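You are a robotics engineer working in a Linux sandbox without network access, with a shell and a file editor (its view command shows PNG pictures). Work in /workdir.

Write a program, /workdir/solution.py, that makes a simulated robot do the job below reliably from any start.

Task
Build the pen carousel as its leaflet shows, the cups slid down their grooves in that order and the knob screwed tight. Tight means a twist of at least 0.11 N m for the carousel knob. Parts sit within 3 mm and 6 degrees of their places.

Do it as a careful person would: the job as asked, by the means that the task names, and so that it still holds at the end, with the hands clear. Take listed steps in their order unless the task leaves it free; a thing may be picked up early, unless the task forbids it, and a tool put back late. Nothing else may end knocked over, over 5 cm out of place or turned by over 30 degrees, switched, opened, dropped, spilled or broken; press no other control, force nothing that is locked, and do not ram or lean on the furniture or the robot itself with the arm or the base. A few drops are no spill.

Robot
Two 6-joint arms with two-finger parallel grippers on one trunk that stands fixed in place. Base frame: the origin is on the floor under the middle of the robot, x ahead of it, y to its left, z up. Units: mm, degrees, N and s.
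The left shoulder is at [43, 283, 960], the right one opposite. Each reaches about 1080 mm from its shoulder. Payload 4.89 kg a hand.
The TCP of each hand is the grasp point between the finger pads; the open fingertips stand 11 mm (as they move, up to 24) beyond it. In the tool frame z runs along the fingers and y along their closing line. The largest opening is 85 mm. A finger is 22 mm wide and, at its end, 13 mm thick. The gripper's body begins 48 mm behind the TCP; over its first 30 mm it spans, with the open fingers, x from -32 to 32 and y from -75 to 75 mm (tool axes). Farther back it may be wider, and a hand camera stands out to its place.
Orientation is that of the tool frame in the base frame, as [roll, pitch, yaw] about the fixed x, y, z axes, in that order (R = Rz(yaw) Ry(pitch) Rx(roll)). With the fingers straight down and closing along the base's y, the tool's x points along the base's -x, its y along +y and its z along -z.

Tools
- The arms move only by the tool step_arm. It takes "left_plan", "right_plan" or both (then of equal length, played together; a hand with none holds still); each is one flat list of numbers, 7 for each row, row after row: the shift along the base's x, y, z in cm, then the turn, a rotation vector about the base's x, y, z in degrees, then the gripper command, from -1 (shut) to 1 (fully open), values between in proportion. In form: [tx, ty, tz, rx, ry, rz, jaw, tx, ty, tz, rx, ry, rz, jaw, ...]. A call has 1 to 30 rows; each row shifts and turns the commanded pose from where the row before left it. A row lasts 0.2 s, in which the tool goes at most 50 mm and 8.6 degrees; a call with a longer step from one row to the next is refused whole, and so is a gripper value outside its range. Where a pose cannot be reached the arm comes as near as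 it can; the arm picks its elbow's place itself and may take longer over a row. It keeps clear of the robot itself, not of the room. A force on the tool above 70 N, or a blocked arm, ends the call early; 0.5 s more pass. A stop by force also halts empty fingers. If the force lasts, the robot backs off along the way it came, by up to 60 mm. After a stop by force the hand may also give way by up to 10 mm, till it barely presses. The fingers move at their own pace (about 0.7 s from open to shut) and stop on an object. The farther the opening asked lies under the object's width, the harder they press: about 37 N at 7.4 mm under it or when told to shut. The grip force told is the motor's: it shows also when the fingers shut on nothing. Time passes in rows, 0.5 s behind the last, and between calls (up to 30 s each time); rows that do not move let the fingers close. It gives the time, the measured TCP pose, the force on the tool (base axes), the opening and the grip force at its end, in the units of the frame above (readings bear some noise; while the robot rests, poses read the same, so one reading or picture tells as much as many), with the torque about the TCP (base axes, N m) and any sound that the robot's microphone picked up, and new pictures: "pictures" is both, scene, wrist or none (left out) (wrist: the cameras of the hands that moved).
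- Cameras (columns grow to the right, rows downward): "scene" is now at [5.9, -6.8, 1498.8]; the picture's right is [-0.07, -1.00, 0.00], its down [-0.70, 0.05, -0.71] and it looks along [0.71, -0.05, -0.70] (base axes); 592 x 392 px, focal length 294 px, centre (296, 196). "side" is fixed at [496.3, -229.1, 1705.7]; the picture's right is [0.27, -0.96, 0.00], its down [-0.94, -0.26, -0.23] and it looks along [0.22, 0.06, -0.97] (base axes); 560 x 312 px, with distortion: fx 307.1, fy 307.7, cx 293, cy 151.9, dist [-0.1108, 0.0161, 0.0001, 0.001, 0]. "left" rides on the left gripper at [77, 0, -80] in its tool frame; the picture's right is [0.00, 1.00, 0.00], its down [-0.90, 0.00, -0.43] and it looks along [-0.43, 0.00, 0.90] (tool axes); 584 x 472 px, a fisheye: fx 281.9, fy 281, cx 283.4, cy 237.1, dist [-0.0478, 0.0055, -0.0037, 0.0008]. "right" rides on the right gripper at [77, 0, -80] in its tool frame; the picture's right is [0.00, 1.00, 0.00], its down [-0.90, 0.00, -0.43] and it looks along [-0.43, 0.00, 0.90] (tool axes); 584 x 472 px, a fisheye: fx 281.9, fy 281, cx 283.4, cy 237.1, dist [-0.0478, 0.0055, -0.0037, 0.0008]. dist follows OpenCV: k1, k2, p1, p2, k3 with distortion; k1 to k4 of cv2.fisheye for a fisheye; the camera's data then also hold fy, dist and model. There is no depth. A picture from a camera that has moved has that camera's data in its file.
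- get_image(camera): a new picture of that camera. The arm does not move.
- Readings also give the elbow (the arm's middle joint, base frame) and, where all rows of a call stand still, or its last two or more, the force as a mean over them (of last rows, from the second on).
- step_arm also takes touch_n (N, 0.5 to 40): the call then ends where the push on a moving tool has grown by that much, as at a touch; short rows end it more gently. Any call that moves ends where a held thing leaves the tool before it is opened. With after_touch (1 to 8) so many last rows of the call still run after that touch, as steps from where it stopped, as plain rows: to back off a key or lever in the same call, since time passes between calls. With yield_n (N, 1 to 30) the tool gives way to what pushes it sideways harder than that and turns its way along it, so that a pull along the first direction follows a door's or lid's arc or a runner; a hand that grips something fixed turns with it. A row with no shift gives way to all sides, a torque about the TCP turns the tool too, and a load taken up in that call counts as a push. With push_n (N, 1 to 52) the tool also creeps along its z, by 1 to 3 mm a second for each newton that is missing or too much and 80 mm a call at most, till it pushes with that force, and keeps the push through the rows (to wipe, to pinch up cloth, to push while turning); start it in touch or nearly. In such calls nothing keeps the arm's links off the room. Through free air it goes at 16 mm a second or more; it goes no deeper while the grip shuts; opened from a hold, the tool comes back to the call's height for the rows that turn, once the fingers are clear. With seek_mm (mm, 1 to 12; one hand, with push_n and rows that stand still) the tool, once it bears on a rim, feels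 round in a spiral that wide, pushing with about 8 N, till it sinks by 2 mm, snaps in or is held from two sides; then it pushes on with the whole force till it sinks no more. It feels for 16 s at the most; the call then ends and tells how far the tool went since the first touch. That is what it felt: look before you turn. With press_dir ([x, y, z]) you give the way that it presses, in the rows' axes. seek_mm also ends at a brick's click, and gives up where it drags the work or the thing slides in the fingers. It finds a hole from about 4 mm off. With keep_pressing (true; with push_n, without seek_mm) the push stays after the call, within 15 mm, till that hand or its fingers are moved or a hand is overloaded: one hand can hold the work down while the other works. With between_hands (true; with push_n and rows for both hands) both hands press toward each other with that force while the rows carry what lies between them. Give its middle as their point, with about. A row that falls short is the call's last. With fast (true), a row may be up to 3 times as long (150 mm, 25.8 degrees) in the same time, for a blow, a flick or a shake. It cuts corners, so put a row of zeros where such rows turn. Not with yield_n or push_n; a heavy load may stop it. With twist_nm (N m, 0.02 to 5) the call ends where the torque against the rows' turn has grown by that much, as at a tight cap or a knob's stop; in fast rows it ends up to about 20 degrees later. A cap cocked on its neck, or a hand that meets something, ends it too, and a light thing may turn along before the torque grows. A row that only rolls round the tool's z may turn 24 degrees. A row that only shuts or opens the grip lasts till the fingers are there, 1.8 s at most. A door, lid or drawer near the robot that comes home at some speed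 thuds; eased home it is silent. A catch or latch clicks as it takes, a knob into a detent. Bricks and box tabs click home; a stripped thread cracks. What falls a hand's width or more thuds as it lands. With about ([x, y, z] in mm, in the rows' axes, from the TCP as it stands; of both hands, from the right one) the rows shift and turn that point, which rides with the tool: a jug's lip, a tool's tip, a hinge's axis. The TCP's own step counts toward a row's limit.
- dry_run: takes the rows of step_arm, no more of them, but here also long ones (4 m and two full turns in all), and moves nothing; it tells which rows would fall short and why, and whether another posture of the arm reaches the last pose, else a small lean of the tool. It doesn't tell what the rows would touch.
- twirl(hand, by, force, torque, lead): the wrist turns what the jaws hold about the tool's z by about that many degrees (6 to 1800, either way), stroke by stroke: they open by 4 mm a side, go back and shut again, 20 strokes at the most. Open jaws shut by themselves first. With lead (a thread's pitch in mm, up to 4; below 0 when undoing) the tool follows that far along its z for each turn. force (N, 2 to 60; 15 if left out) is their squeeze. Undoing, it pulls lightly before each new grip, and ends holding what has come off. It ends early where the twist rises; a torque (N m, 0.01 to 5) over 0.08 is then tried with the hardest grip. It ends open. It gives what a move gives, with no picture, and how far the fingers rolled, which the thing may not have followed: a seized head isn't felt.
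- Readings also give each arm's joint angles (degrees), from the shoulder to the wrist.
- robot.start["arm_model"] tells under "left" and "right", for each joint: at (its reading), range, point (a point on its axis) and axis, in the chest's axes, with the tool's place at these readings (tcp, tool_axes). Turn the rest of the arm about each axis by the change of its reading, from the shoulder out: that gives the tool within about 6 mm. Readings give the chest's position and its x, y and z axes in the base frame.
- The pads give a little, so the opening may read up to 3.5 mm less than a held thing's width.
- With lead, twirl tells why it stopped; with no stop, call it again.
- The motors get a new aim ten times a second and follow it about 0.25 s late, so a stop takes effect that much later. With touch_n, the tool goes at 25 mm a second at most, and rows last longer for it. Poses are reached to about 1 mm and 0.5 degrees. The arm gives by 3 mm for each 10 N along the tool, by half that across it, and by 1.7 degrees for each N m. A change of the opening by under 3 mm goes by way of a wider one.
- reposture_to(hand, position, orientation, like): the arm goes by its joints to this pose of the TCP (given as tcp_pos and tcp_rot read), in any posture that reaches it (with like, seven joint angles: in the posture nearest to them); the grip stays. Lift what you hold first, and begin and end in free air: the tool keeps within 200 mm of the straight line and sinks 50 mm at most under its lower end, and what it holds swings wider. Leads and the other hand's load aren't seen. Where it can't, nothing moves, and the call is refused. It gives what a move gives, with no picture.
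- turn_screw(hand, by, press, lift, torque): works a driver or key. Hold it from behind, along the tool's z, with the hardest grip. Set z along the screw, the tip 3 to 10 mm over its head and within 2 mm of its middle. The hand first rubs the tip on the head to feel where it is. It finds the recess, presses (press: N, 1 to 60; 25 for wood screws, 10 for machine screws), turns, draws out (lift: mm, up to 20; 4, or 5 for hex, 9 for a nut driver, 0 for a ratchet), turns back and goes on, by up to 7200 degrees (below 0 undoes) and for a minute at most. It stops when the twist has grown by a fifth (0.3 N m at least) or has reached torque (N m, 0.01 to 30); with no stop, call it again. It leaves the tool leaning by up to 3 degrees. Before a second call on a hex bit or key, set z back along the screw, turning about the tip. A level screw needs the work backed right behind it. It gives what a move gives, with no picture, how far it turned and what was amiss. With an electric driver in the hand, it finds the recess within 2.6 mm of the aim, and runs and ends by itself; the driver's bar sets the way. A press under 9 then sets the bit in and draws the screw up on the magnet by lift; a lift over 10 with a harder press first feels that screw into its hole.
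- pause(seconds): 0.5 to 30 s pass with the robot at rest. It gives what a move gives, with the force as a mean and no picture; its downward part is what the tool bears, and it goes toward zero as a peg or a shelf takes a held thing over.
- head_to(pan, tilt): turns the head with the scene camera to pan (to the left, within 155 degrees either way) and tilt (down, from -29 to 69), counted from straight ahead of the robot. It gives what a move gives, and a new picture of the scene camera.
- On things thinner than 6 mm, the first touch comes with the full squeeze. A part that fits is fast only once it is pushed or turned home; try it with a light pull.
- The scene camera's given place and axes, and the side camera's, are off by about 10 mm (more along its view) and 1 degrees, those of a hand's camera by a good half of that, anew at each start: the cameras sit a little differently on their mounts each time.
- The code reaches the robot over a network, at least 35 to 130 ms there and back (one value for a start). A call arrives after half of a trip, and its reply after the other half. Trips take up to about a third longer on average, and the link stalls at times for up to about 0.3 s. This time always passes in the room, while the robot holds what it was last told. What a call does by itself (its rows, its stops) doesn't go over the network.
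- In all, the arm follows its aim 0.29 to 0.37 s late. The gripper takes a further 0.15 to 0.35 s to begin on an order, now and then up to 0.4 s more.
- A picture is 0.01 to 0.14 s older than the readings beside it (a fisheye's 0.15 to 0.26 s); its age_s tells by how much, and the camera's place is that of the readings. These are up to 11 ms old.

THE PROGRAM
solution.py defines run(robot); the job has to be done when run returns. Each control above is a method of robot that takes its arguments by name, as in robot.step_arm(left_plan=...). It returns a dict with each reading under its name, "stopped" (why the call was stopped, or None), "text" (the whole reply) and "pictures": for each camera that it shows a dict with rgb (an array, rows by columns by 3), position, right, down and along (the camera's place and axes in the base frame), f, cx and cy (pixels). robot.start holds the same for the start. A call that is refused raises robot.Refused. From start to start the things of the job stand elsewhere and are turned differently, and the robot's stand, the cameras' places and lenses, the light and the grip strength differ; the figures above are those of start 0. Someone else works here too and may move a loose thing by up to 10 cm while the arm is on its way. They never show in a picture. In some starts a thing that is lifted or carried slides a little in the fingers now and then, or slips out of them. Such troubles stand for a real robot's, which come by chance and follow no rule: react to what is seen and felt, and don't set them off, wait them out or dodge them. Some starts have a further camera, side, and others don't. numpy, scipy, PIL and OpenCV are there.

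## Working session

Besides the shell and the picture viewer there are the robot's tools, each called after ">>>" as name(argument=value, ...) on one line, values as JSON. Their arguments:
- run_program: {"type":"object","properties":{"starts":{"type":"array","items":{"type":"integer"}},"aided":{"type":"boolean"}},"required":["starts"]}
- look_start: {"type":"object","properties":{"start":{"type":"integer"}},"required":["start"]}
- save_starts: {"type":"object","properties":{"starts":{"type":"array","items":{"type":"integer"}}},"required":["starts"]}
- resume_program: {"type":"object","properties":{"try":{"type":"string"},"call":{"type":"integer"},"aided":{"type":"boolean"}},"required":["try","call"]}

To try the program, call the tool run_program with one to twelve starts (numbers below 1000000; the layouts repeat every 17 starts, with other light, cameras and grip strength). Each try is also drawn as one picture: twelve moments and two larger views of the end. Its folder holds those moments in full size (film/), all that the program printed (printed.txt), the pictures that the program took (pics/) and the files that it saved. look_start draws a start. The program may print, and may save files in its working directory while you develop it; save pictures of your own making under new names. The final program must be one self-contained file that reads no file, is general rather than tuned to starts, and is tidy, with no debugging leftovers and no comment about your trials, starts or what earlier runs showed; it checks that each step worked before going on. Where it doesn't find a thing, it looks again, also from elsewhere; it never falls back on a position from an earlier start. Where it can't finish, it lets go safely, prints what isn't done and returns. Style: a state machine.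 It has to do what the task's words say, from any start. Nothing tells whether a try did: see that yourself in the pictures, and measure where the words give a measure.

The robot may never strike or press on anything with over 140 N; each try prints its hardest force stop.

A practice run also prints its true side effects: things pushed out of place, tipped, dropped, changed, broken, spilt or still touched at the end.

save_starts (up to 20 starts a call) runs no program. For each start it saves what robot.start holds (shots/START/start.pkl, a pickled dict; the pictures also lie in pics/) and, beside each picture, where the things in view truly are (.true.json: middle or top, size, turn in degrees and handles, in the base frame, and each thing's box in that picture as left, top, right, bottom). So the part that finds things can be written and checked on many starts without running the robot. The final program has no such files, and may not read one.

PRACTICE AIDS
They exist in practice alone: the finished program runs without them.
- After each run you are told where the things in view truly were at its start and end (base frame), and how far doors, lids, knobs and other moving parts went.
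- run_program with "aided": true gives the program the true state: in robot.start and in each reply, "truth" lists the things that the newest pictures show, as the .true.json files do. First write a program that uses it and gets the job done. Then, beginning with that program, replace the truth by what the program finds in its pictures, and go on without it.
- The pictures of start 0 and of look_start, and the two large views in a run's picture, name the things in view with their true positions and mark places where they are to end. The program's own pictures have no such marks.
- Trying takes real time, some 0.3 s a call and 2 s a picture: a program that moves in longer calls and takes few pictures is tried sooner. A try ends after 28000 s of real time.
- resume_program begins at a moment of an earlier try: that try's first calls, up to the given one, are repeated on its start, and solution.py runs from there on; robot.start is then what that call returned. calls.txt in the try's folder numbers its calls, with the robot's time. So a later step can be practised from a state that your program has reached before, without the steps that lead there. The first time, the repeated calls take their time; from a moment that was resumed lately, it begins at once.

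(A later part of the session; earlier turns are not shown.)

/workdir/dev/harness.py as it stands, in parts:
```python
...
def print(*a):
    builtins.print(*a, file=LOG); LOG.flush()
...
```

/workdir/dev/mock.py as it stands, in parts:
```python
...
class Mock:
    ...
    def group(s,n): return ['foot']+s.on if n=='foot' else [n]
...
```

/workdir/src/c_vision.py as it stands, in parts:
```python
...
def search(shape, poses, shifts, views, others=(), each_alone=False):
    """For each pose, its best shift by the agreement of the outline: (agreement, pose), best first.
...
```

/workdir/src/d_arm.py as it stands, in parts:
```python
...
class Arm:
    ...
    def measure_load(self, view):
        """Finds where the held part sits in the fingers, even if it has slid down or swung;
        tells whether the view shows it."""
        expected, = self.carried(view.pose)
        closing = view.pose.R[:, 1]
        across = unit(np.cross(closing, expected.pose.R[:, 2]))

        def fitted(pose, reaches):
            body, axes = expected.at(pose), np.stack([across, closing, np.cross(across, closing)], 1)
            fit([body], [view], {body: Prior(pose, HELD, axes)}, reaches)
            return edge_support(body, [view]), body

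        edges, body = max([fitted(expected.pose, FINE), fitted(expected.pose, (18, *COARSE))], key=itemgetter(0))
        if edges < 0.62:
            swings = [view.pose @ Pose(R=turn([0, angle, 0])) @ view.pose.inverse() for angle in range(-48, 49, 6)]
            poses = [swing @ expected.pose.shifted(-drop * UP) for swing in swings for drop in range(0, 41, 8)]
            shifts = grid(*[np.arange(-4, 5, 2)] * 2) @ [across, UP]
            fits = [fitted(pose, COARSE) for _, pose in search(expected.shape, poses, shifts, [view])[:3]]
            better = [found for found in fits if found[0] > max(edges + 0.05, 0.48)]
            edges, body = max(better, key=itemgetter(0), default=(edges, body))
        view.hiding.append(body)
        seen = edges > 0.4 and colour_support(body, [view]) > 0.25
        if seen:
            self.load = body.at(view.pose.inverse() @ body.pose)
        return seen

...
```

View /workdir/dev/a.png

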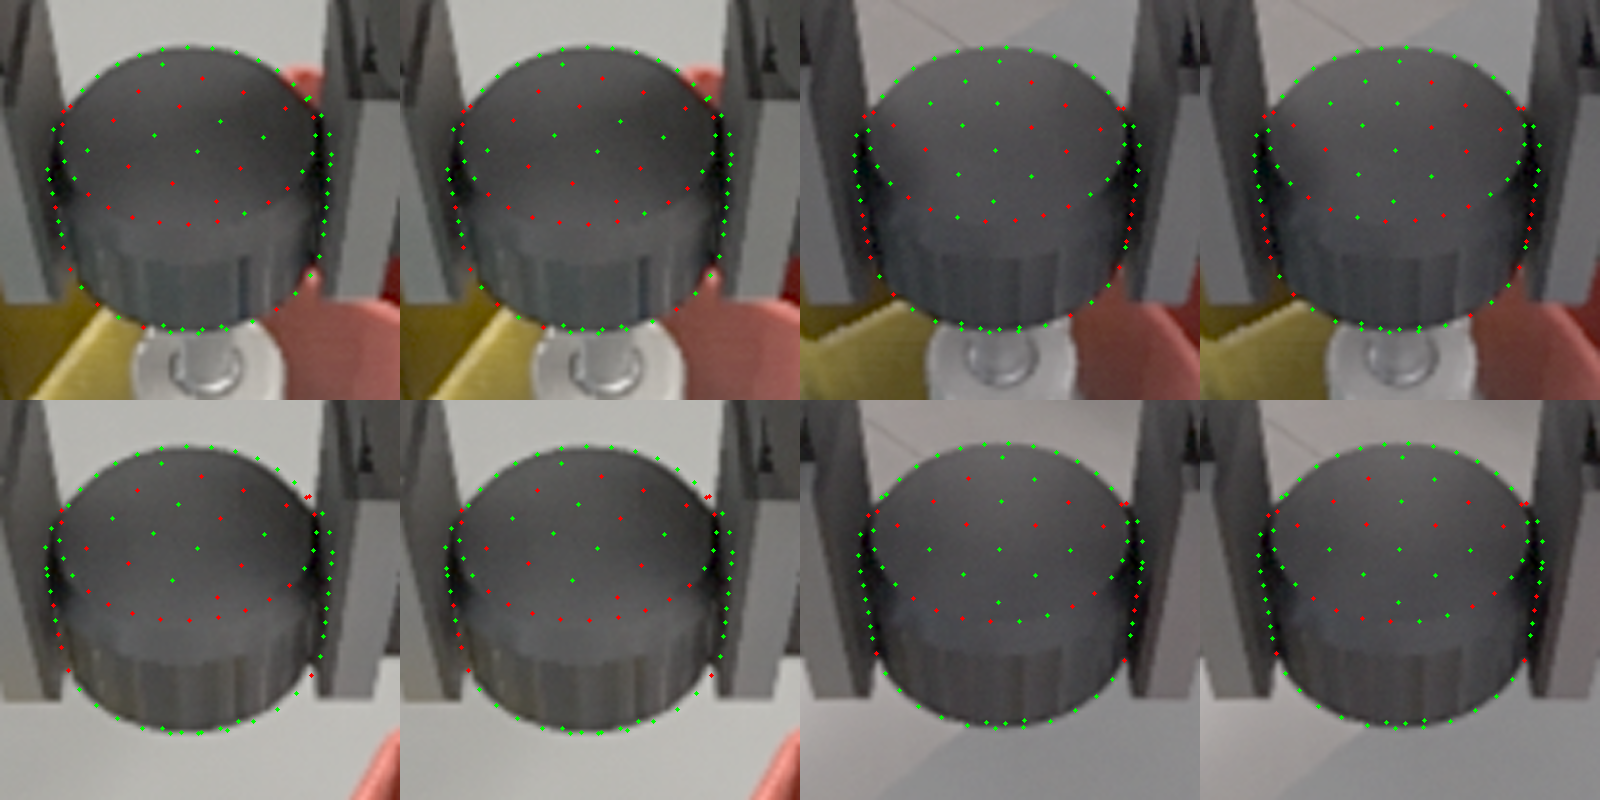

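```bash
cd /workdir; grep -B6 -A6 "does not sit" runs/023_start11/trace.txt | cut -c1-200; python3 - <<'EOF'
import re,glob,numpy as np
for f in sorted(glob.glob('/workdir/runs/02[0-3]_*/trace.txt')):
    name=None
    for l in open(f):
        m=re.match(r'\[(\d+) t=\d+\] (\w+) \w+ (.*)',l)
        if m: name=m.group(3); n=m.group(1); st=m.group(2)
        m=re.search(r'load (\w+).*tilt ([\d.]+)/(\d+)',l)
        if m and st in('carry','mate') and int(m.group(3))>=2: print(f[14:-10],n,st,name,l.strip()[:170])
EOF
```

```text
   track turntable True [0.77 0.51] [812.26 151.57 730.15] ERR [-0.8 -0.4  0.1] yaw -0.0 tilt 0.1/0 
[82 t=158] take left turntable
   # 83 step_arm 5  [813.0, 152.1, 828.3] F [0.3, 1.0, 0.5] M [0.0, 0.0, 0.01] 
[87 t=167] carry left turntable
   load True [0.38 0.67] at [ -0.2    0.81 119.03] step [-0.13  0.86  2.79  0.49 -0.07  3.  ] w 21.5 ERR [-0.4 -0.2  0.8] yaw 0.2 tilt 0.4/0
   vantage load at [797.  21. 882.] goal [663. -70. 754.] from [812. 152. 730.]
carry: the turntable does not sit in the fingers as it did
[94 t=177] recover left turntable
   plan left turntable mounts=False cost 0 lean 1->0 roll 79->70 from [797.  21. 882.] to [780. 100. 730.] cpu 0.2
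[94 t=177] carry left turntable
[96 t=182] set_down left turntable
   load True [0.73 0.47] at [ -0.17   0.8  119.05] step [-0.   -0.03 -0.01 -0.02 -0.01  0.04] w 21.5 ERR [-0.4 -0.2  0.3] yaw 0.2 tilt 0.6/0
   # 99 step_arm 5  [780.6, 99.6, 859.2] F [0.3, -0.2, -2.2] M [0.02, 0.02, 0.03] depth 140.4
--
   track teal cup True [0.78 0.72] [ 803.19 -312.04  730.24] ERR [0.2 0.2 0.2] yaw 0.3 tilt 0.1/0 [ 1.4 -1.5 -0.7 -0.9 -2.  -3.8 -3.  -4.6]
[202 t=363] take right teal cup
   # 203 step_arm 5  [803.1, -313.7, 805.6] F [0.0, -0.6, -0.2] M [0.01, 0.04, -0.01] 
[206 t=371] carry right teal cup
   load False [ 0.17 -1.  ] at [-0.14  0.07 75.77] step [-0.06  0.06 -0.11  0.1  -0.04 -0.11] w 2.6 ERR [-26.6  -6.2  17.4] yaw 0.5 tilt 0.1/5
   vantage load at [682.  -2. 834.] goal [677. -20. 760.] from [ 803. -312.  730.]
carry: the teal cup does not sit in the fingers as it did
[213 t=386] recover right teal cup
[215 t=390] seek right ['teal cup']
   seated teal cup False [ 0.17 -1.  ] [ 0.19 -0.23  5.68  0.45  0.96 -0.22]
   track teal cup False [ 0.01 -1.  ] [682.23  -2.29 834.44] ERR [-55.6 -90.2 114.4] yaw 173.5 tilt 0.1/90 [ 1.4 -1.5 -0.7 -0.9 -2.  -3.8 -3.  -4.6]
   locate teal cup True [729.13  48.05 756.26] tilt 93 ERR [-0.1  0.3 -0.7] yaw -12.6 tilt 92.9/90 [ 0.4  0.   0.  -0.4  0.1 -0.6 -0.1 -0.1]
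   track foot True [0.67 0.61] [662.23 -70.41 730.94] ERR [ 0.  -0.2  0.6] yaw -0.1 tilt 0.2/0 
020_start10 75 mate ring load True [0.73 0.93] at [-0.27  0.45 24.59] step [-0.33 -0.16  0.68 -0.62  0.19  0.03] w 40.4 ERR [-0.4  1.  -0.4] yaw 0.0 tilt 0.6/2
020_start12 56 mate ring load True [0.67 0.93] at [-0.71  0.03 24.64] step [ 0.17 -0.1   0.42 -1.87 -1.55 -0.07] w 41.5 ERR [-0.2  0.7 -1.2] yaw 0.0 tilt 2.4/2
020_start15 97 mate ring load True [0.57 0.92] at [-0.21  0.16 25.54] step [ 0.07  0.12  0.17  0.02 -0.17 -0.  ] w 40.5 ERR [ 0.2 -0.4 -1.1] yaw 0.0 tilt 0.2/2
020_start15 168 mate red cup load True [0.7  0.75] at [-62.48   0.4   79.94] step [ 0.54 -1.13 -2.16 -1.06 -1.39 -0.18] w 50.0 ERR [ 1.  -1.8 -4.3] yaw -0.7 tilt 1.9/2
020_start15 193 carry red cup load True [0.78 0.84] at [ 1.73  0.63 98.15] step [-0.91  2.58  0.95  1.23  0.47  0.09] w 49.8 ERR [ 0.1  0.3 -0.4] yaw -0.5 tilt 1.4/2
020_start16 58 mate ring load True [0.59 0.91] at [-0.09  0.15 24.8 ] step [ 0.08  0.1   0.13  0.17 -0.36 -0.02] w 41.7 ERR [-0.2 -0.4 -0.1] yaw 0.0 tilt 0.5/2
020_start3 80 mate ring load True [0.77 0.93] at [-0.92  0.35 25.91] step [ 0.12 -0.08 -0.23  0.01 -0.14 -0.  ] w 40.2 ERR [ 0.7  0.1 -1. ] yaw 0.0 tilt 0.3/2
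020_start6 77 mate ring load True [0.6  0.93] at [ 0.13  0.08 24.66] step [ 0.03 -0.27 -0.26 -0.39 -0.07  0.01] w 42.0 ERR [-0.2  0.  -1.1] yaw 0.0 tilt 0.3/2
020_start8 69 carry ring load True [0.63 0.93] at [-0.12  0.38 25.02] step [-0.03 -0.13 -0.68  0.66  0.38  0.  ] w 40.5 ERR [-0.7  0.1 -1. ] yaw 0.0 tilt 0.6/180
020_start8 73 mate ring load True [0.66 0.94] at [ 0.54  0.35 24.1 ] step [ 0.34 -0.55  0.93 -1.48 -0.9   0.01] w 40.5 ERR [-0.2 -0.8  0.1] yaw 0.0 tilt 1.8/179
020_start8 286 carry blue cup load True [0.78 0.79] at [-0.4   0.34 65.01] step [-2.67  0.29 -1.7  -0.3   2.37  0.03] w 49.9 ERR [-0.2  0.  -0.2] yaw 0.2 tilt 2.0/2
020_start8 320 mate knob load True [0.53 0.86] at [ 1.27  0.23 27.69] step [-0.35  0.12 -0.37 -0.39 -0.16  0.  ] w 31.5 ERR [-0.5 -0.7 -0.4] yaw 0.0 tilt 0.5/4
021_start0 72 carry ring load True [0.64 0.92] at [-0.4   0.3  25.45] step [-0.37  0.67 -0.38  1.09  1.04 -0.  ] w 41.9 ERR [-0.5  0.3 -1.3] yaw 0.0 tilt 1.6/180
021_start0 77 mate ring load True [0.63 0.93] at [ 0.07  0.33 26.22] step [ 0.31 -0.38 -0.75  0.26  0.03 -0.01] w 40.7 ERR [-1.1  0.5 -0.5] yaw 0.0 tilt 0.5/178
021_start0 107 mate turntable load False [-0.    0.12] at [ 0.78  0.54 99.06] step [ 0.46 -0.21  1.57 -1.08 -1.05 -0.31] w 21.3 ERR [  8.2 -36.3  21.2] yaw 6.1 tilt 0.2/39
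021_start11 127 mate red cup load True [0.53 0.83] at [-4.6   0.62 97.18] step [ 1.34 -2.36  2.14 -0.97 -0.7   2.75] w 50.0 ERR [ 0.5 -1.3 13.6] yaw 0.6 tilt 0.9/2
021_start11 127 mate red cup load True [0.48 0.84] at [-5.47  0.56 96.27] step [-0.21 -0.89  0.87 -0.68  0.18  0.18] w 50.0 ERR [ 0.1 -1.6 14.6] yaw 1.0 tilt 0.4/2
021_start13 70 carry ring load True [0.67 0.91] at [-6.88  0.15 26.85] step [ 0.48  0.12 -0.59 -0.14 -0.06 -0.01] w 40.3 ERR [ 0.2 -0.4 -1.5] yaw 0.0 tilt 0.2/180
021_start13 75 mate ring load True [0.65 0.93] at [-8.27  0.18 27.95] step [ 0.8  -0.41 -1.53 -3.04 -4.82 -0.2 ] w 40.3 ERR [ 0.7 -0.6 -3.5] yaw 0.0 tilt 5.7/180
021_start2 83 carry ring load True [0.61 0.95] at [-0.4   0.3  25.12] step [ 0.03 -0.06  0.53 -2.58 -1.13 -0.08] w 40.1 ERR [-0.   0.3 -0.1] yaw 0.0 tilt 3.0/2
021_start4 58 mate ring load True [0.6  0.92] at [-1.68  0.33 24.96] step [ 0.19 -0.07 -0.11  0.36 -0.21 -0.01] w 40.6 ERR [ 0.3 -0.9 -1.4] yaw 0.0 tilt 0.3/2
021_start5 59 mate ring load True [0.64 0.94] at [ 0.17  0.42 24.61] step [ 0.19 -0.31  0.7  -1.75 -1.89  0.05] w 40.7 ERR [-0.1 -0.6 -0.6] yaw 0.0 tilt 2.7/2
021_start7 396 carry teal cup load True [0.77 0.58] at [-2.8  -0.9  75.63] step [ 0.28  6.07 -0.21  3.82 -0.74  0.32] w 49.9 ERR [-0.1  0.7 -0.4] yaw 0.1 tilt 4.1/4
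022_start1 59 mate ring load True [0.64 0.94] at [-0.73  0.3  25.11] step [ 0.06 -0.05  0.03  0.01 -0.01 -0.  ] w 41.8 ERR [-0.8 -0.3 -0.7] yaw 0.0 tilt 0.1/2
022_start10 98 mate ring load True [0.72 0.92] at [-0.21  0.36 25.46] step [ 0.04 -0.08  0.1   0.02 -0.25  0.  ] w 40.3 ERR [-1.  -0.2 -1.6] yaw 0.0 tilt 0.5/2
022_start12 438 carry knob load False [ 0.46 -1.  ] at [-0.18 -0.39 28.24] step [-0.52 -0.01  2.07  2.84 -1.65  0.01] w 31.6 ERR [-0.5 -1.4 -0.9] yaw 0.0 tilt 0.1/180
022_start14 79 mate ring load True [0.64 0.91] at [-0.85  0.11 25.25] step [ 0.02 -0.05  0.09 -0.54  0.06 -0.02] w 40.5 ERR [-0.9  0.5 -1. ] yaw 0.0 tilt 0.8/2
022_start3 94 carry ring load True [0.75 0.92] at [-2.46  0.43 24.5 ] step [-0.69 -0.27  1.33 -3.71  1.29 -0.1 ] w 42.0 ERR [-0.6  0.7 -0.8] yaw 0.0 tilt 4.2/5
022_start3 99 mate ring load True [0.74 0.92] at [-2.34  0.46 24.19] step [-0.05 -0.07  0.32 -0.56  0.59 -0.05] w 42.0 ERR [-0.4 -0.1 -0.2] yaw 0.0 tilt 1.0/2
023_start11 61 mate ring load True [0.64 0.92] at [-0.38  0.39 25.17] step [-0.17  0.29  0.5   0.83 -0.03 -0.04] w 40.9 ERR [ 0.4 -0.7 -1.2] yaw 0.0 tilt 0.9/2
023_start11 206 carry teal cup load False [ 0.17 -1.  ] at [-0.14  0.07 75.77] step [-0.06  0.06 -0.11  0.1  -0.04 -0.11] w 2.6 ERR [-26.6  -6.2  17.4] yaw 0.5 tilt 0.1/5
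023_start13 280 mate knob load True [0.45 0.83] at [ 0.19  0.35 28.34] step [-0.5   0.    0.13  3.39 -1.01  0.04] w 31.6 ERR [-0.1  0.5 -1.2] yaw 0.0 tilt 0.6/2
023_start15 521 mate knob load True [0.57 0.73] at [ 0.16  0.3  27.32] step [ 0.68 -2.74  1.78 -5.54 -1.35  0.05] w 31.6 ERR [-0.5 -0.1 -0.8] yaw 0.0 tilt 0.5/2
023_start2 63 mate ring load True [0.56 0.91] at [-0.49  0.21 24.37] step [-0.05 -2.2  -1.68 -5.03 -0.44 -0.07] w 41.7 ERR [-0.3 -0.2 -0.1] yaw 0.0 tilt 0.3/2
023_start5 59 mate ring load True [0.63 0.9 ] at [-0.8   0.32 25.47] step [ 0.05 -0.04  0.07 -0.06  0.03 -0.  ] w 40.9 ERR [-1.   0.3 -0.7] yaw 0.0 tilt 0.1/2
023_start9 60 mate ring load True [0.66 0.91] at [-0.69  0.38 25.12] step [ 0.13 -0.11  0.21 -0.11  0.03 -0.  ] w 42.1 ERR [-0.1  0.4 -1.2] yaw 0.0 tilt 0.3/2
```

```bash
cd /workdir; sed -i 's/max(edges + 0.05, 0.48)/max(edges + 0.12, 0.48)/' src/d_arm.py; grep -A95 "DROP knob" runs/023_start5/trace.txt | grep -v "vantage\|^   #" | cut -c1-170
```

```text
   DROP knob from [811.  56. 811.]
carry: forced drop
[234 t=409] recover right knob
[236 t=412] seek right ['knob']
   LANDED knob [796.0, 10.0, 743.0] tilt 180 from axis 93 call 238
   track knob False [-0.02 -1.  ] [811.18  55.43 809.28] ERR [15.1 45.5 79. ] yaw 0.0 tilt 0.3/180 
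   locate knob True [796.12  10.38 756.58] tilt 179 ERR [0.1 0.5 0.9] yaw 0.0 tilt 179.4/180 
   plan right foot mounts=False cost 23 lean 0->0 roll 104->108 from [766. -78. 731.] to [ 756. -140.  730.] cpu 78.9
[238 t=413] approach right foot
   track foot True [0.83 0.54] [765.39 -78.69 731.19] ERR [-0.6  0.5  0.9] yaw 0.2 tilt 0.1/0 
[243 t=448] take right foot
[246 t=454] carry right foot
[249 t=457] set_down right foot
   load True [0.82 0.5 ] at [  0.22  -0.3  165.52] step [ 0.01 -0.19  0.29 -0.02 -0.   -0.03] w 7.3 ERR [-0.6 -0.4  1.4] yaw 0.2 tilt 0.1/0
[255 t=466] seek right ['foot']
   track foot True [0.82 0.56] [ 756.51 -139.73  731.49] ERR [0.4 0.3 1.2] yaw 0.2 tilt 0.1/0 
   plan left knob mounts=False cost 154 lean 55->35 roll 56->62 from [796.  10. 757.] to [782.  56. 746.] cpu 33.2
[257 t=467] approach right knob
   track knob True [0.71 0.94] [796.14  11.48 756.09] ERR [-0.1  0.7  0.4] yaw 0.0 tilt 178.7/180 
[264 t=510] take left knob
[269 t=518] carry left knob
[274 t=525] set_down left knob
   load True [0.67 0.75] at [6.12 0.77 8.07] step [-0.22  0.59 -0.13  0.1  -0.11 -0.85] w 31.3 ERR [-0.2  0.1  0.2] yaw 0.0 tilt 89.9/90
[280 t=534] seek left ['knob']
   track knob False [-0. -1.] [782.25  55.88 746.35] ERR [-18.   22.    0.4] yaw 0.0 tilt 89.9/90 
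   locate knob True [823.33  52.14 743.25] tilt 79 ERR [ 3.2  2.9 -0.2] yaw 0.0 tilt 78.6/90 
   plan left knob mounts=False cost 128 lean 33->46 roll 57->57 from [823.  52. 743.] to [816.  40. 730.] cpu 4.4
[282 t=535] approach left knob
   track knob True [0.78 0.89] [822.92  52.61 743.48] ERR [3.1 2.9 0.1] yaw 0.0 tilt 78.1/90 
[287 t=545] take left knob
[290 t=551] carry left knob
[293 t=556] set_down left knob
   load True [0.58 0.73] at [-27.2    1.01  64.18] step [ 0.7   1.19 -0.33  2.01 -1.44 -0.59] w 31.0 ERR [ -8.1 -11.2 -44.4] yaw 0.0 tilt 15.2/168
[299 t=566] seek left ['knob']
   track knob False [-0.04 -1.  ] [815.43  40.43 727.2 ] ERR [-63.5 -75.6  -6.1] yaw 0.0 tilt 0.2/90 
   locate knob True [1087.55 -173.26  743.23] tilt 83 ERR [ 201.2 -279.    -1.3] yaw 0.0 tilt 83.3/90 
choose: there is no way to handle the knob
[301 t=567] recover left ['knob']
[303 t=588] seek left ['knob']
   track knob False [ 0.39 -1.  ] [1087.55 -173.26  743.23] ERR [ 201.2 -279.    -1.3] yaw 0.0 tilt 83.3/90 
   locate knob False
   track knob False [ 0.19 -1.  ] [1087.55 -173.26  743.23] ERR [ 201.2 -279.    -1.3] yaw 0.0 tilt 83.3/90 
   locate knob True [877.81 111.57 738.39] tilt 5 ERR [-2.1 -5.   5.1] yaw 0.0 tilt 4.7/90 
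   plan left knob mounts=True cost 37 lean 4->3 roll 102->119 from [878. 112. 738.] to [ 756. -140.  869.] cpu 0.2
[309 t=596] approach left knob
   track knob True [0.58 0.54] [876.91 108.26 735.14] ERR [-1.3 -8.   1.8] yaw 0.0 tilt 3.8/90 
   plan left knob mounts=True cost 36 lean 3->2 roll 117->119 from [877. 108. 735.] to [ 756. -140.  869.] cpu 0.4
[314 t=607] approach left knob
   track knob True [0.5  0.58] [877.96 112.15 732.24] ERR [-0.2 -5.2 -1.2] yaw 0.0 tilt 7.3/90 
[318 t=611] take left knob
take: the fingers did not close on the knob
[320 t=616] recover left knob
[322 t=620] seek left ['knob']
   track knob True [0.57 0.54] [874.14 116.28 727.6 ] ERR [-0.3 -2.7 -4.8] yaw 0.0 tilt 8.3/90 
   plan left knob mounts=False cost 40 lean 0->8 roll -18->-15 from [874. 116. 728.] to [804.  64. 730.] cpu 2.9
[324 t=620] approach left knob
   track knob False [ 0.44 -1.  ] [874.14 116.28 727.6 ] ERR [-0.3 -2.7 -4.8] yaw 0.0 tilt 8.3/90 
The knob is not where it was.
[329 t=632] seek left ['knob']
   track knob False [ 0.43 -1.  ] [874.14 116.28 727.6 ] ERR [-0.3 -2.7 -4.8] yaw 0.0 tilt 8.3/90 
   locate knob True [864.69 114.95 744.53] tilt 91 ERR [ 1.  -0.1 -0.7] yaw 0.0 tilt 91.1/90 
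choose: there is no way to handle the knob
[331 t=633] recover left ['knob']
[333 t=666] seek left ['knob']
   track knob True [0.52 0.84] [864.65 114.67 742.8 ] ERR [ 1.  -0.3 -2. ] yaw 0.0 tilt 89.0/90 
   plan left knob mounts=False cost 27 lean 0->0 roll 25->72 from [865. 115. 743.] to [870. 101. 746.] cpu 8.0
[335 t=667] approach left knob
   track knob True [0.67 0.93] [864.27 115.33 744.59] ERR [ 0.6  0.2 -0.7] yaw 0.0 tilt 91.2/90 
[340 t=682] take left knob
[343 t=688] carry left knob
[346 t=692] set_down left knob
   load True [0.52 0.87] at [16.42  0.43 12.08] step [-1.57 -1.46  2.54 -6.64  3.89  0.32] w 30.9 ERR [-0.4  0.4 -0.3] yaw 0.0 tilt 90.9/88
[352 t=701] seek left ['knob']
   track knob True [0.68 0.92] [871.01 101.77 744.74] ERR [ 0.5  0.7 -1.3] yaw 0.0 tilt 90.0/90 
   plan left knob mounts=False cost 162 lean 36->57 roll -125->-118 from [871. 102. 745.] to [768. 112. 730.] cpu 4.0
[354 t=702] approach left knob
   track knob True [0.8  0.87] [870.76 100.12 746.15] ERR [ 0.2 -1.  -0.1] yaw 0.0 tilt 91.0/90 
[358 t=715] take left knob
[362 t=722] carry left knob
[365 t=729] set_down left knob
   load True [0.73 0.7 ] at [-7.45  0.26 27.85] step [ 2.72 -1.47  0.46  0.54  0.51  0.  ] w 31.8 ERR [ 0.7 -0.1 -0.3] yaw 0.0 tilt 0.4/1
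```

```bash
cd /workdir && ls && cat build.sh && wc -l src/*.py && cat dev/extra.py && cat dev/mocks.sh
```

```text
__pycache__
build.sh
dev
pics
runs
shots
solution.py
src
start0
#!/bin/bash
# build.sh [final]: joins src/*.py (and the dev harness) into solution.py
cd /workdir
if [ "$1" = final ]; then cat src/*.py > solution.py; else cat src/*.py dev/harness.py dev/extra.py > solution.py 2>/dev/null; fi
python3 -m pyflakes solution.py 2>/dev/null | grep -v "imported but unused\|redefinition"
python3 -m py_compile solution.py && wc -l solution.py
  262 src/a_geometry.py
  150 src/b_shapes.py
  277 src/c_vision.py
  199 src/d_arm.py
  272 src/e_table.py
  333 src/f_plan.py
  391 src/g_job.py
 1884 total
# forced drops, uniform over the distance that a part is carried
_follow = Arm.follow
DROP = {'rng': np.random.default_rng(), 'left': 5}
def follow(s, poses, **o):
    if s.load is None or o or DROP['left'] <= 0 or REC['job'].table.held.name not in DROP_PARTS: return _follow(s, poses, **o)
    for k in range(1, len(poses)):
        if DROP['rng'].random() < np.linalg.norm(poses[k].p - poses[k - 1].p) / DROP_EVERY and drop_here((poses[k] @ s.load.pose).p):
            first = max(0, k - 26)
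            if first: _follow(s, poses[:first + 1])
            piece = poses[first:k + 3]; plan = []
            for j, (a, b) in enumerate(zip(piece, piece[1:])):
                d = b.step_from(a); plan += [*(d[:3] / 10), *d[3:], -1 if first + j < k - 2 else min(1, 2 * (s.width + 8) / 85 - 1)]
            print('   DROP', REC['job'].table.held.name, 'from', (poses[k] @ s.load.pose).p.round()); DROP['left'] -= 1; REC['watch'] = REC['job'].table.held.name
            s.call('step_arm', **{s.name + '_plan': [float(x) for x in plan]}); s.aim = s.tool
            s.call('step_arm', **{s.name + '_plan': [0, 0, 0, 0, 0, 0, -1] * 2})
            raise Trouble('forced drop')
    return _follow(s, poses, **o)
Arm.follow = follow
DROP_EVERY = 120; DROP_PARTS = {'turntable', 'knob'}; DROP['left'] = 2; DROP['done'] = []
def drop_here(p):
    t = REC['job'].table; name = t.held.name; r = np.hypot(*(p - t.base.body.pose.p)[:2])
    ok = name not in DROP['done'] and (p[2] > 815 and r < 110 if name == 'turntable' else p[2] > 800)
    if ok: DROP['done'].append(name)
    return ok
#!/bin/bash
# mocks.sh NAME SEED SLIP MOVE layouts...
n=$1; seed=$2; slip=$3; move=$4; shift 4; rm -rf /workdir/runs/${n}_start*
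printf "%s\n" "$@" | xargs -P 2 -I{} python3 /workdir/dev/mock.py $n {} $seed $slip $move > /dev/null
```

```bash
cd /workdir && cat src/a_geometry.py src/b_shapes.py
```

```text
"""Builds the pen carousel: ring, turntable, the four cups in the leaflet's order, then the knob.

The parts are found and measured by fitting their outlines to the pictures of the hand cameras,
whose mounts are calibrated on the way. A state machine looks, picks the next step from what it
sees, does it with guarded moves and looks again. Units: mm, degrees, N; base frame.
"""
import itertools
from collections import Counter
from dataclasses import dataclass, field, replace
from functools import cached_property, lru_cache, partial
from operator import itemgetter

import cv2
import numpy as np
from scipy import ndimage
from scipy.spatial import ConvexHull
from scipy.spatial.transform import Rotation

# ------------------------------------------------------------------ geometry

UP = np.array([0.0, 0.0, 1.0])


def unit(vectors):
    vectors = np.asarray(vectors, float)
    return vectors / np.maximum(np.linalg.norm(vectors, axis=-1, keepdims=True), 1e-9)


def turn(vector):
    return Rotation.from_rotvec(vector, degrees=True).as_matrix()


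def spin(angle):
    return turn([0, 0, angle])


def turn_vector(matrix):
    return Rotation.from_matrix(matrix).as_rotvec(degrees=True)


def wrap(angle):
    return (angle + 180) % 360 - 180


def direction(vector):
    return np.degrees(np.arctan2(vector[1], vector[0]))


def circle_points(count):
    angles = np.arange(count) * 2 * np.pi / count
    return np.stack([np.cos(angles), np.sin(angles), np.zeros(count)], 1)


def grid(*axes):
    return np.stack(np.meshgrid(*axes, indexing="ij"), -1).reshape(-1, len(axes))


class Pose:
    def __init__(self, p=(0, 0, 0), R=np.eye(3)):
        self.p, self.R = np.array(p, float), np.array(R, float)

    def __matmul__(self, other):
        return Pose(self.world(other.p), self.R @ other.R)

    def inverse(self):
        return Pose(-self.p @ self.R, self.R.T)

    def world(self, points):
        return np.asarray(points) @ self.R.T + self.p

    def local(self, points):
        return (np.asarray(points) - self.p) @ self.R

    def shifted(self, shift):
        return Pose(self.p + shift, self.R)

    def nudged(self, step):
        """Shifted by step[:3] and turned about its own origin by step[3:]."""
        return Pose(self.p + step[:3], turn(step[3:]) @ self.R)

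    def step_from(self, other):
        return np.r_[self.p - other.p, turn_vector(self.R @ other.R.T)]

    @property
    def tilt(self):
        return np.degrees(np.arccos(np.clip(self.R[2, 2], -1, 1)))

    @property
    def upright(self):
        """The orientation without its tilt."""
        return spin(direction(self.R[:, 0]))


class Solid:
    """The convex hull of some corners, with points along its edges."""

    def __init__(self, corners, colour=None):
        self.corners, self.colour = np.asarray(corners, float), colour
        hull = ConvexHull(self.corners)
        self.planes = np.unique(hull.equations.round(4), axis=0)
        self.triangles = self.corners[hull.simplices]
        points = [self.corners]
        for face, others in enumerate(hull.neighbors):
            for k, other in enumerate(others):
                if other > face and hull.equations[face, :3] @ hull.equations[other, :3] < 0.999:
                    a, b = np.delete(self.triangles[face], k, 0)
                    points.append(np.linspace(a, b, int(np.linalg.norm(b - a) / 10) + 2)[1:-1])
        self.skin = np.vstack(points)


def box(xs, ys, zs, colour=None):
    return Solid(grid(xs, ys, zs), colour)


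def lathe(profile, colour=None):
    """A round solid, from the radii and heights of its rims."""
    rim = circle_points(16 if max(profile)[0] > 15 else 8)
    return Solid(np.vstack([radius * rim + height * UP for radius, height in profile]), colour)


def drum(radius, bottom, top, colour=None):
    return lathe([(radius, bottom), (radius, top)], colour)


def edge_rows(centres, tangents, radius, facing, spread):
    """Samples of a rounded edge. It shows where a line of sight grazes it within spread of
    the way it is facing; with no spread it is a crease, which shows from all sides."""
    def column(value, width):
        return np.broadcast_to(value, (len(centres), width))
    limit = -2 if spread is None else np.cos(np.radians(spread))
    return np.vstack([
        np.hstack([centres, column(side * tangents, 3), column(radius, 1), column(facing, 3), column(limit, 1)])
        for side in ((1,) if spread is None else (1, -1))])


def straight_edge(a, b, radius=0.0, facing=UP, spread=None):
    a, b = np.array(a, float), np.array(b, float)
    centres = np.linspace(a, b, int(np.linalg.norm(b - a) / 3) + 2)
    return edge_rows(centres, unit(b - a), radius, unit(facing), spread)


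def plain_face(points, facing):
    """Samples of a face that shows no edges; they have no tangents."""
    return edge_rows(points, np.zeros(3), 0, facing, 65)[:len(points)]


def rod_edge(radius, bottom, top):
    return straight_edge(bottom * UP, top * UP, radius, spread=180)


def rim_edge(radius, height, fillet=0.0, slope=45, spread=45):
    """The slope is the angle by which the edge faces upward."""
    radial, (out, up) = circle_points(int(16 + radius)), spin(slope)[:2, 0]
    centres = radial * (radius - fillet) + UP * (height - np.sign(slope) * fillet)
    return edge_rows(centres, np.cross(UP, radial), fillet, out * radial + up * UP, spread)


class Shape:
    """Solids, which hide things and must be kept clear of, and the edges that show in pictures."""

    def __init__(self, solids, edges=()):
        self.solids = list(solids)
        self.edges = np.vstack([np.zeros((0, 11)), *edges])

    def __add__(self, other):
        return Shape(self.solids + other.solids, [self.edges, other.edges])

    def placed(self, pose):
        edges = self.edges.copy()
        edges[:, :3] = pose.world(edges[:, :3])
        edges[:, 3:6] = edges[:, 3:6] @ pose.R.T
        edges[:, 7:10] = edges[:, 7:10] @ pose.R.T
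        return Shape([Solid(pose.world(s.corners), s.colour) for s in self.solids], [edges])

    @cached_property
    def planes(self):
        most = max(len(s.planes) for s in self.solids)
        return np.array([s.planes[np.arange(most) % len(s.planes)] for s in self.solids], np.float32)

    @cached_property
    def skin(self):
        return np.vstack([s.skin for s in self.solids])

    @cached_property
    def middle(self):
        return (self.skin.min(0) + self.skin.max(0)) / 2

    @cached_property
    def radius(self):
        return np.linalg.norm(self.skin - self.middle, axis=1).max()

    @cached_property
    def faces(self):
        """Points spread evenly over the surface, and the colour of each."""
        triangles = np.vstack([s.triangles for s in self.solids])
        colours = np.array([s.colour for s in self.solids for _ in s.triangles])
        sides = triangles[:, 1:] - triangles[:, :1]
        areas = np.linalg.norm(np.cross(sides[:, 0], sides[:, 1]), axis=1)
        chance = np.random.default_rng(0)
        chosen = chance.choice(len(areas), 150, p=areas / areas.sum())
        points = np.einsum("nk,nkd->nd", chance.dirichlet([1, 1, 1], len(chosen)), triangles[chosen])
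        return points, colours[chosen]

    def heights(self, points):
        return (self.planes[..., :3] @ np.asarray(points, np.float32).T) + self.planes[..., 3:]

    def distance(self, points):
        return self.heights(points).max(1).min(0)

    def hides(self, points, eye, skin=0.9):
        """Which points a solid hides from the eye; its outer skin counts as clear."""
        near, far = self.heights(points) + skin, self.heights([eye]) + skin
        crossing = near / np.where(np.abs(near - far) < 1e-6, -1e-6, near - far)
        enter = np.where(near > far + 1e-6, crossing, 0).max(1)
        leave = np.where(near > far + 1e-6, 1, crossing).min(1)
        return (np.maximum(enter, 0) < np.minimum(leave, 1)).any(0)

    def outline(self, eye):
        """The points of the edges that show from the eye, and their tangents. Rims seen end-on do not count."""
        centres, tangents, radii, facing, limits = np.split(self.edges, [3, 6, 7, 10], 1)
        rays = centres - eye
        rays -= (rays * tangents).sum(1, keepdims=True) * tangents
        lean = np.minimum(radii / np.maximum(np.linalg.norm(rays, axis=1, keepdims=True), 1e-6), 0.9)
        lean[~tangents.any(1)] = 1
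        normals = np.cross(tangents, unit(rays)) * np.sqrt(1 - lean ** 2) - unit(rays) * lean
        end_on = (np.abs((unit(centres - eye) * tangents).sum(1)) > 0.85) & (np.abs(tangents[:, 2]) < 0.1)
        shown = ((normals * facing).sum(1) >= limits[:, 0]) & ~end_on
        points, tangents = (centres + radii * normals)[shown], tangents[shown]
        free = ~self.hides(points, eye)
        return points[free], tangents[free]


@dataclass(eq=False)
class Body:
    shape: Shape
    pose: Pose

    @property
    def middle(self):
        return self.pose.world(self.shape.middle)

    @property
    def skin(self):
        return self.pose.world(self.shape.skin)

    def at(self, pose):
        return Body(self.shape, pose)

    def distance(self, points):
        """The least distance to any of the points; distances over 40 count as 40."""
        points = points[np.linalg.norm(points - self.middle, axis=1) < self.shape.radius + 40]
        return min(40, self.shape.distance(self.pose.local(points)).min()) if len(points) else 40

    def gap(self, other):
        if np.linalg.norm(self.middle - other.middle) > self.shape.radius + other.shape.radius + 40:
            return 40
        return min(self.distance(other.skin), other.distance(self.skin))

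    def hides(self, points, eye, skin=0.9):
        return self.shape.hides(self.pose.local(points), self.pose.local(eye), skin)


# ------------------------------------------------------------------ the kit and the gripper
# Each part's origin lies in the middle of its underside.

FOOT_RADIUS, FOOT_TOP, POST_TOP = 70.0, 16.0, 151.0
RING_RADIUS, RING_HEIGHT = 20.9, 8.7
PLATE_RADIUS, PLATE_TOP, HUB_HALF, HUB_TOP, SLEEVE_RADIUS, SLEEVE_TOP = 83.6, 4.5, 25.8, 59.6, 10.7, 112.0
CUP_HALF, TONGUE_OUT, TONGUE_HALF, TONGUE_TOP, CUP_ORBIT = 24.8, 30.9, 7.85, 55.0, 51.0
KNOB_RADIUS, KNOB_HEIGHT, KNOB_SEAT, THREAD_LENGTH, THREAD_PITCH = 15.9, 25.2, 138.0, 9.0, 1.25
CUP_HEIGHTS = {"red": 100.0, "yellow": 88.0, "teal": 76.0, "blue": 64.0}   # counter-clockwise from above
QUARTERS = [spin(90 * k) for k in range(4)]
SPREAD = 17    # how much wider than a part the fingers open


def foot_shape():
    return Shape(
        [drum(FOOT_RADIUS, 0, FOOT_TOP, "grey"), drum(5, FOOT_TOP, POST_TOP, "grey")],
        [rim_edge(FOOT_RADIUS, 13.2), rim_edge(FOOT_RADIUS, 3, slope=-45),
         rod_edge(4.85, FOOT_TOP + 10, 137), rod_edge(4, 141, POST_TOP - 2), rim_edge(4, POST_TOP, 0.8)])


def ring_shape():
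    return Shape(
        [drum(RING_RADIUS, 0, RING_HEIGHT, "brass")],
        [rim_edge(20.75, RING_HEIGHT, spread=None), rim_edge(RING_RADIUS, 0, 0.5, slope=-45),
         rim_edge(5.7, RING_HEIGHT, spread=None)])


def turntable_shape():
    a = HUB_HALF
    edges = [rim_edge(PLATE_RADIUS, PLATE_TOP, spread=None),
             rod_edge(SLEEVE_RADIUS, HUB_TOP + 3, SLEEVE_TOP - 3), rim_edge(SLEEVE_RADIUS, SLEEVE_TOP, 1),
             rim_edge(5.2, SLEEVE_TOP, spread=None)]
    for Q in QUARTERS:
        edges += [straight_edge(Q @ [a, a, 7], Q @ [a, a, HUB_TOP - 2], 0, Q @ [1, 1, 0], 45),
                  straight_edge(Q @ [a - 6, -5, HUB_TOP], Q @ [a - 6, 5, HUB_TOP])]
        for side in (1, -1):
            edges += [straight_edge(Q @ [a, side * 9, HUB_TOP], Q @ [a, side * (a - 2), HUB_TOP]),
                      straight_edge(Q @ [a, side * 5.6, 8], Q @ [a, side * 5.6, HUB_TOP - 3])]
    return Shape([drum(PLATE_RADIUS, 0, PLATE_TOP, "white"), box([-a, a], [-a, a], [0, HUB_TOP], "white"),
                  drum(SLEEVE_RADIUS, HUB_TOP, SLEEVE_TOP, "white")], edges)


def cup_shape(colour):
    """A cup without its tongue: it looks the same from its four sides."""
    top, a, corner, fillet, wall = CUP_HEIGHTS[colour], CUP_HALF, 5.0, 0.8, 2.9
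    b, outer, inner = a - corner, a - fillet, a - wall + fillet
    edges = []
    for Q in QUARTERS:
        edges.append(straight_edge(Q @ [b, b, 4], Q @ [b, b, top - 4], corner, Q @ [1, 1, 0], 45))
        for x, z, facing in ((outer, top - fillet, [1, 0, 1]), (inner, top - fillet, [-1, 0, 1]),
                             (outer, 2.2, [1, 0, -1])):
            edges.append(straight_edge(Q @ [x, 1 - b, z], Q @ [x, b - 1, z], fillet, Q @ facing, 45))
    corners = [Q @ [a, side * (a - 3), z] for Q in QUARTERS for side in (1, -1) for z in (0, top)]
    return Shape([Solid(corners, colour)], edges)


@lru_cache(maxsize=None)
def tongue_shape(colour):
    """The dovetail on a cup's -x side."""
    x, y = -TONGUE_OUT, TONGUE_HALF
    return Shape([box([x, -CUP_HALF], [-y, y], [0, TONGUE_TOP], colour)],
                 [straight_edge([x, side * y, 8], [x, side * y, TONGUE_TOP - 2]) for side in (1, -1)]
                 + [straight_edge([x, 2 - y, TONGUE_TOP], [x, y - 2, TONGUE_TOP])])


@lru_cache(maxsize=None)
def facings(colour):
    """The eight poses in which a cup without its tongue fills the same space; four are upside down."""
    return [end @ Pose(R=Q) for end in (Pose(), Pose(CUP_HEIGHTS[colour] * UP, turn([180, 0, 0]))) for Q in QUARTERS]


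def knob_shape():
    r, top, collar, low, high = KNOB_RADIUS, KNOB_HEIGHT, 5.0, 8.0, 22.5
    return Shape(
        [lathe([(10, collar), (r, low - 1), (r, high), (14, top)], "black"), drum(10, 0, collar, "black")],
        [rim_edge(14, top, spread=None), plain_face(grid(*[np.linspace(-8, 8, 4)] * 2, [top]), UP),
         rim_edge(r, high, slope=17, spread=17), rod_edge(r, low + 1, high - 1), rim_edge(r, low, slope=-30, spread=30),
         rod_edge(10, 1, collar - 1), rim_edge(10, 0, spread=None), rim_edge(4.2, 0, spread=None)])


@dataclass(eq=False)
class Part:
    name: str
    plain: Shape          # its shape while it is not known which way it faces
    period: int           # the turn after which that shape looks the same again; 0 if it is round
    width: float          # between the pads
    grip: float           # the height of the point that the pads hold
    depth: float          # how far the fingertips go past that point
    entry: float = 0.0    # its height over the table where it meets its mate
    seat: Pose = None     # its place in the foot's frame
    body: Body = None     # where it was seen last
    lost: bool = True
    votes: np.ndarray = None    # for a cup: the evidence for each of its facings, the likeliest first
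    close_views: list = field(default_factory=list)    # taken to settle its facing

    @property
    def is_cup(self):
        return self.name.endswith("cup")

    @property
    def colour(self):
        return self.plain.solids[0].colour

    @property
    def opening(self):
        """A cup that has tumbled may have to be taken across its tongue."""
        return self.width + SPREAD + 6 * (self.is_cup and self.body.pose.tilt > 30)

    def distance(self, place):
        """How near it comes to a place, seen from above."""
        return np.hypot(*(self.body.skin - place)[:, :2].T).min()

    @property
    def facing_is_known(self):
        if not self.is_cup or len(self.close_views) > 4:
            return True
        return self.votes[0] - self.votes[1:].max() > (0.9 if self.votes[0] > 0.5 else 1.5)


def kit():
    """The parts in the leaflet's order."""
    plate = FOOT_TOP + RING_HEIGHT
    cups = [Part(colour + " cup", cup_shape(colour), 90, 2 * CUP_HALF, height - 11, 11, plate + HUB_TOP,
                 Pose(R=Q) @ Pose([CUP_ORBIT, 0, plate + PLATE_TOP]))
            for Q, (colour, height) in zip(QUARTERS, CUP_HEIGHTS.items())]
    return [Part("foot", foot_shape(), 0, 10, POST_TOP - 18, 20),
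            Part("ring", ring_shape(), 0, 2 * RING_RADIUS, RING_HEIGHT / 2, 10, POST_TOP, Pose(FOOT_TOP * UP)),
            Part("turntable", turntable_shape(), 90, 2 * SLEEVE_RADIUS, SLEEVE_TOP - 18, 20, POST_TOP, Pose(plate * UP)),
            *cups,
            Part("knob", knob_shape(), 0, 2 * KNOB_RADIUS, 16, 12, POST_TOP, Pose(KNOB_SEAT * UP))]


def fingertip(opening):
    """How far the fingertips stand beyond the TCP; they swing out as the gripper shuts."""
    return np.sqrt(57.15 ** 2 - (opening / 2 - 5.1) ** 2) - 32.2


@lru_cache(maxsize=None)
def gripper_shape(opening, trim=0):
    """Camera, plug, body, palm and fingers in the tool frame; trim shortens the fingertips."""
    tip, inner = fingertip(opening), opening / 2
    solids = [box([30, 92], [-16, 16], [-105, -66]), box([-62, -30], [-25, 25], [-105, -68]),
              drum(40, -190, -80), box([-32, 32], [-42, 42], [-80, -48])]
    for side in (1, -1):
        solids.append(box([-11, 11], [side * inner, side * (inner + 13)], [tip - 38, tip - trim]))
        profile = [(inner, tip - 38), (inner + 14, tip - 32), (inner + 34, tip - 44), (72, -62), (72, -95), (10, -62)]
        solids.append(Solid([(x, side * y, z) for x in (-18, 18) for y, z in profile]))
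    return Shape(solids)
```

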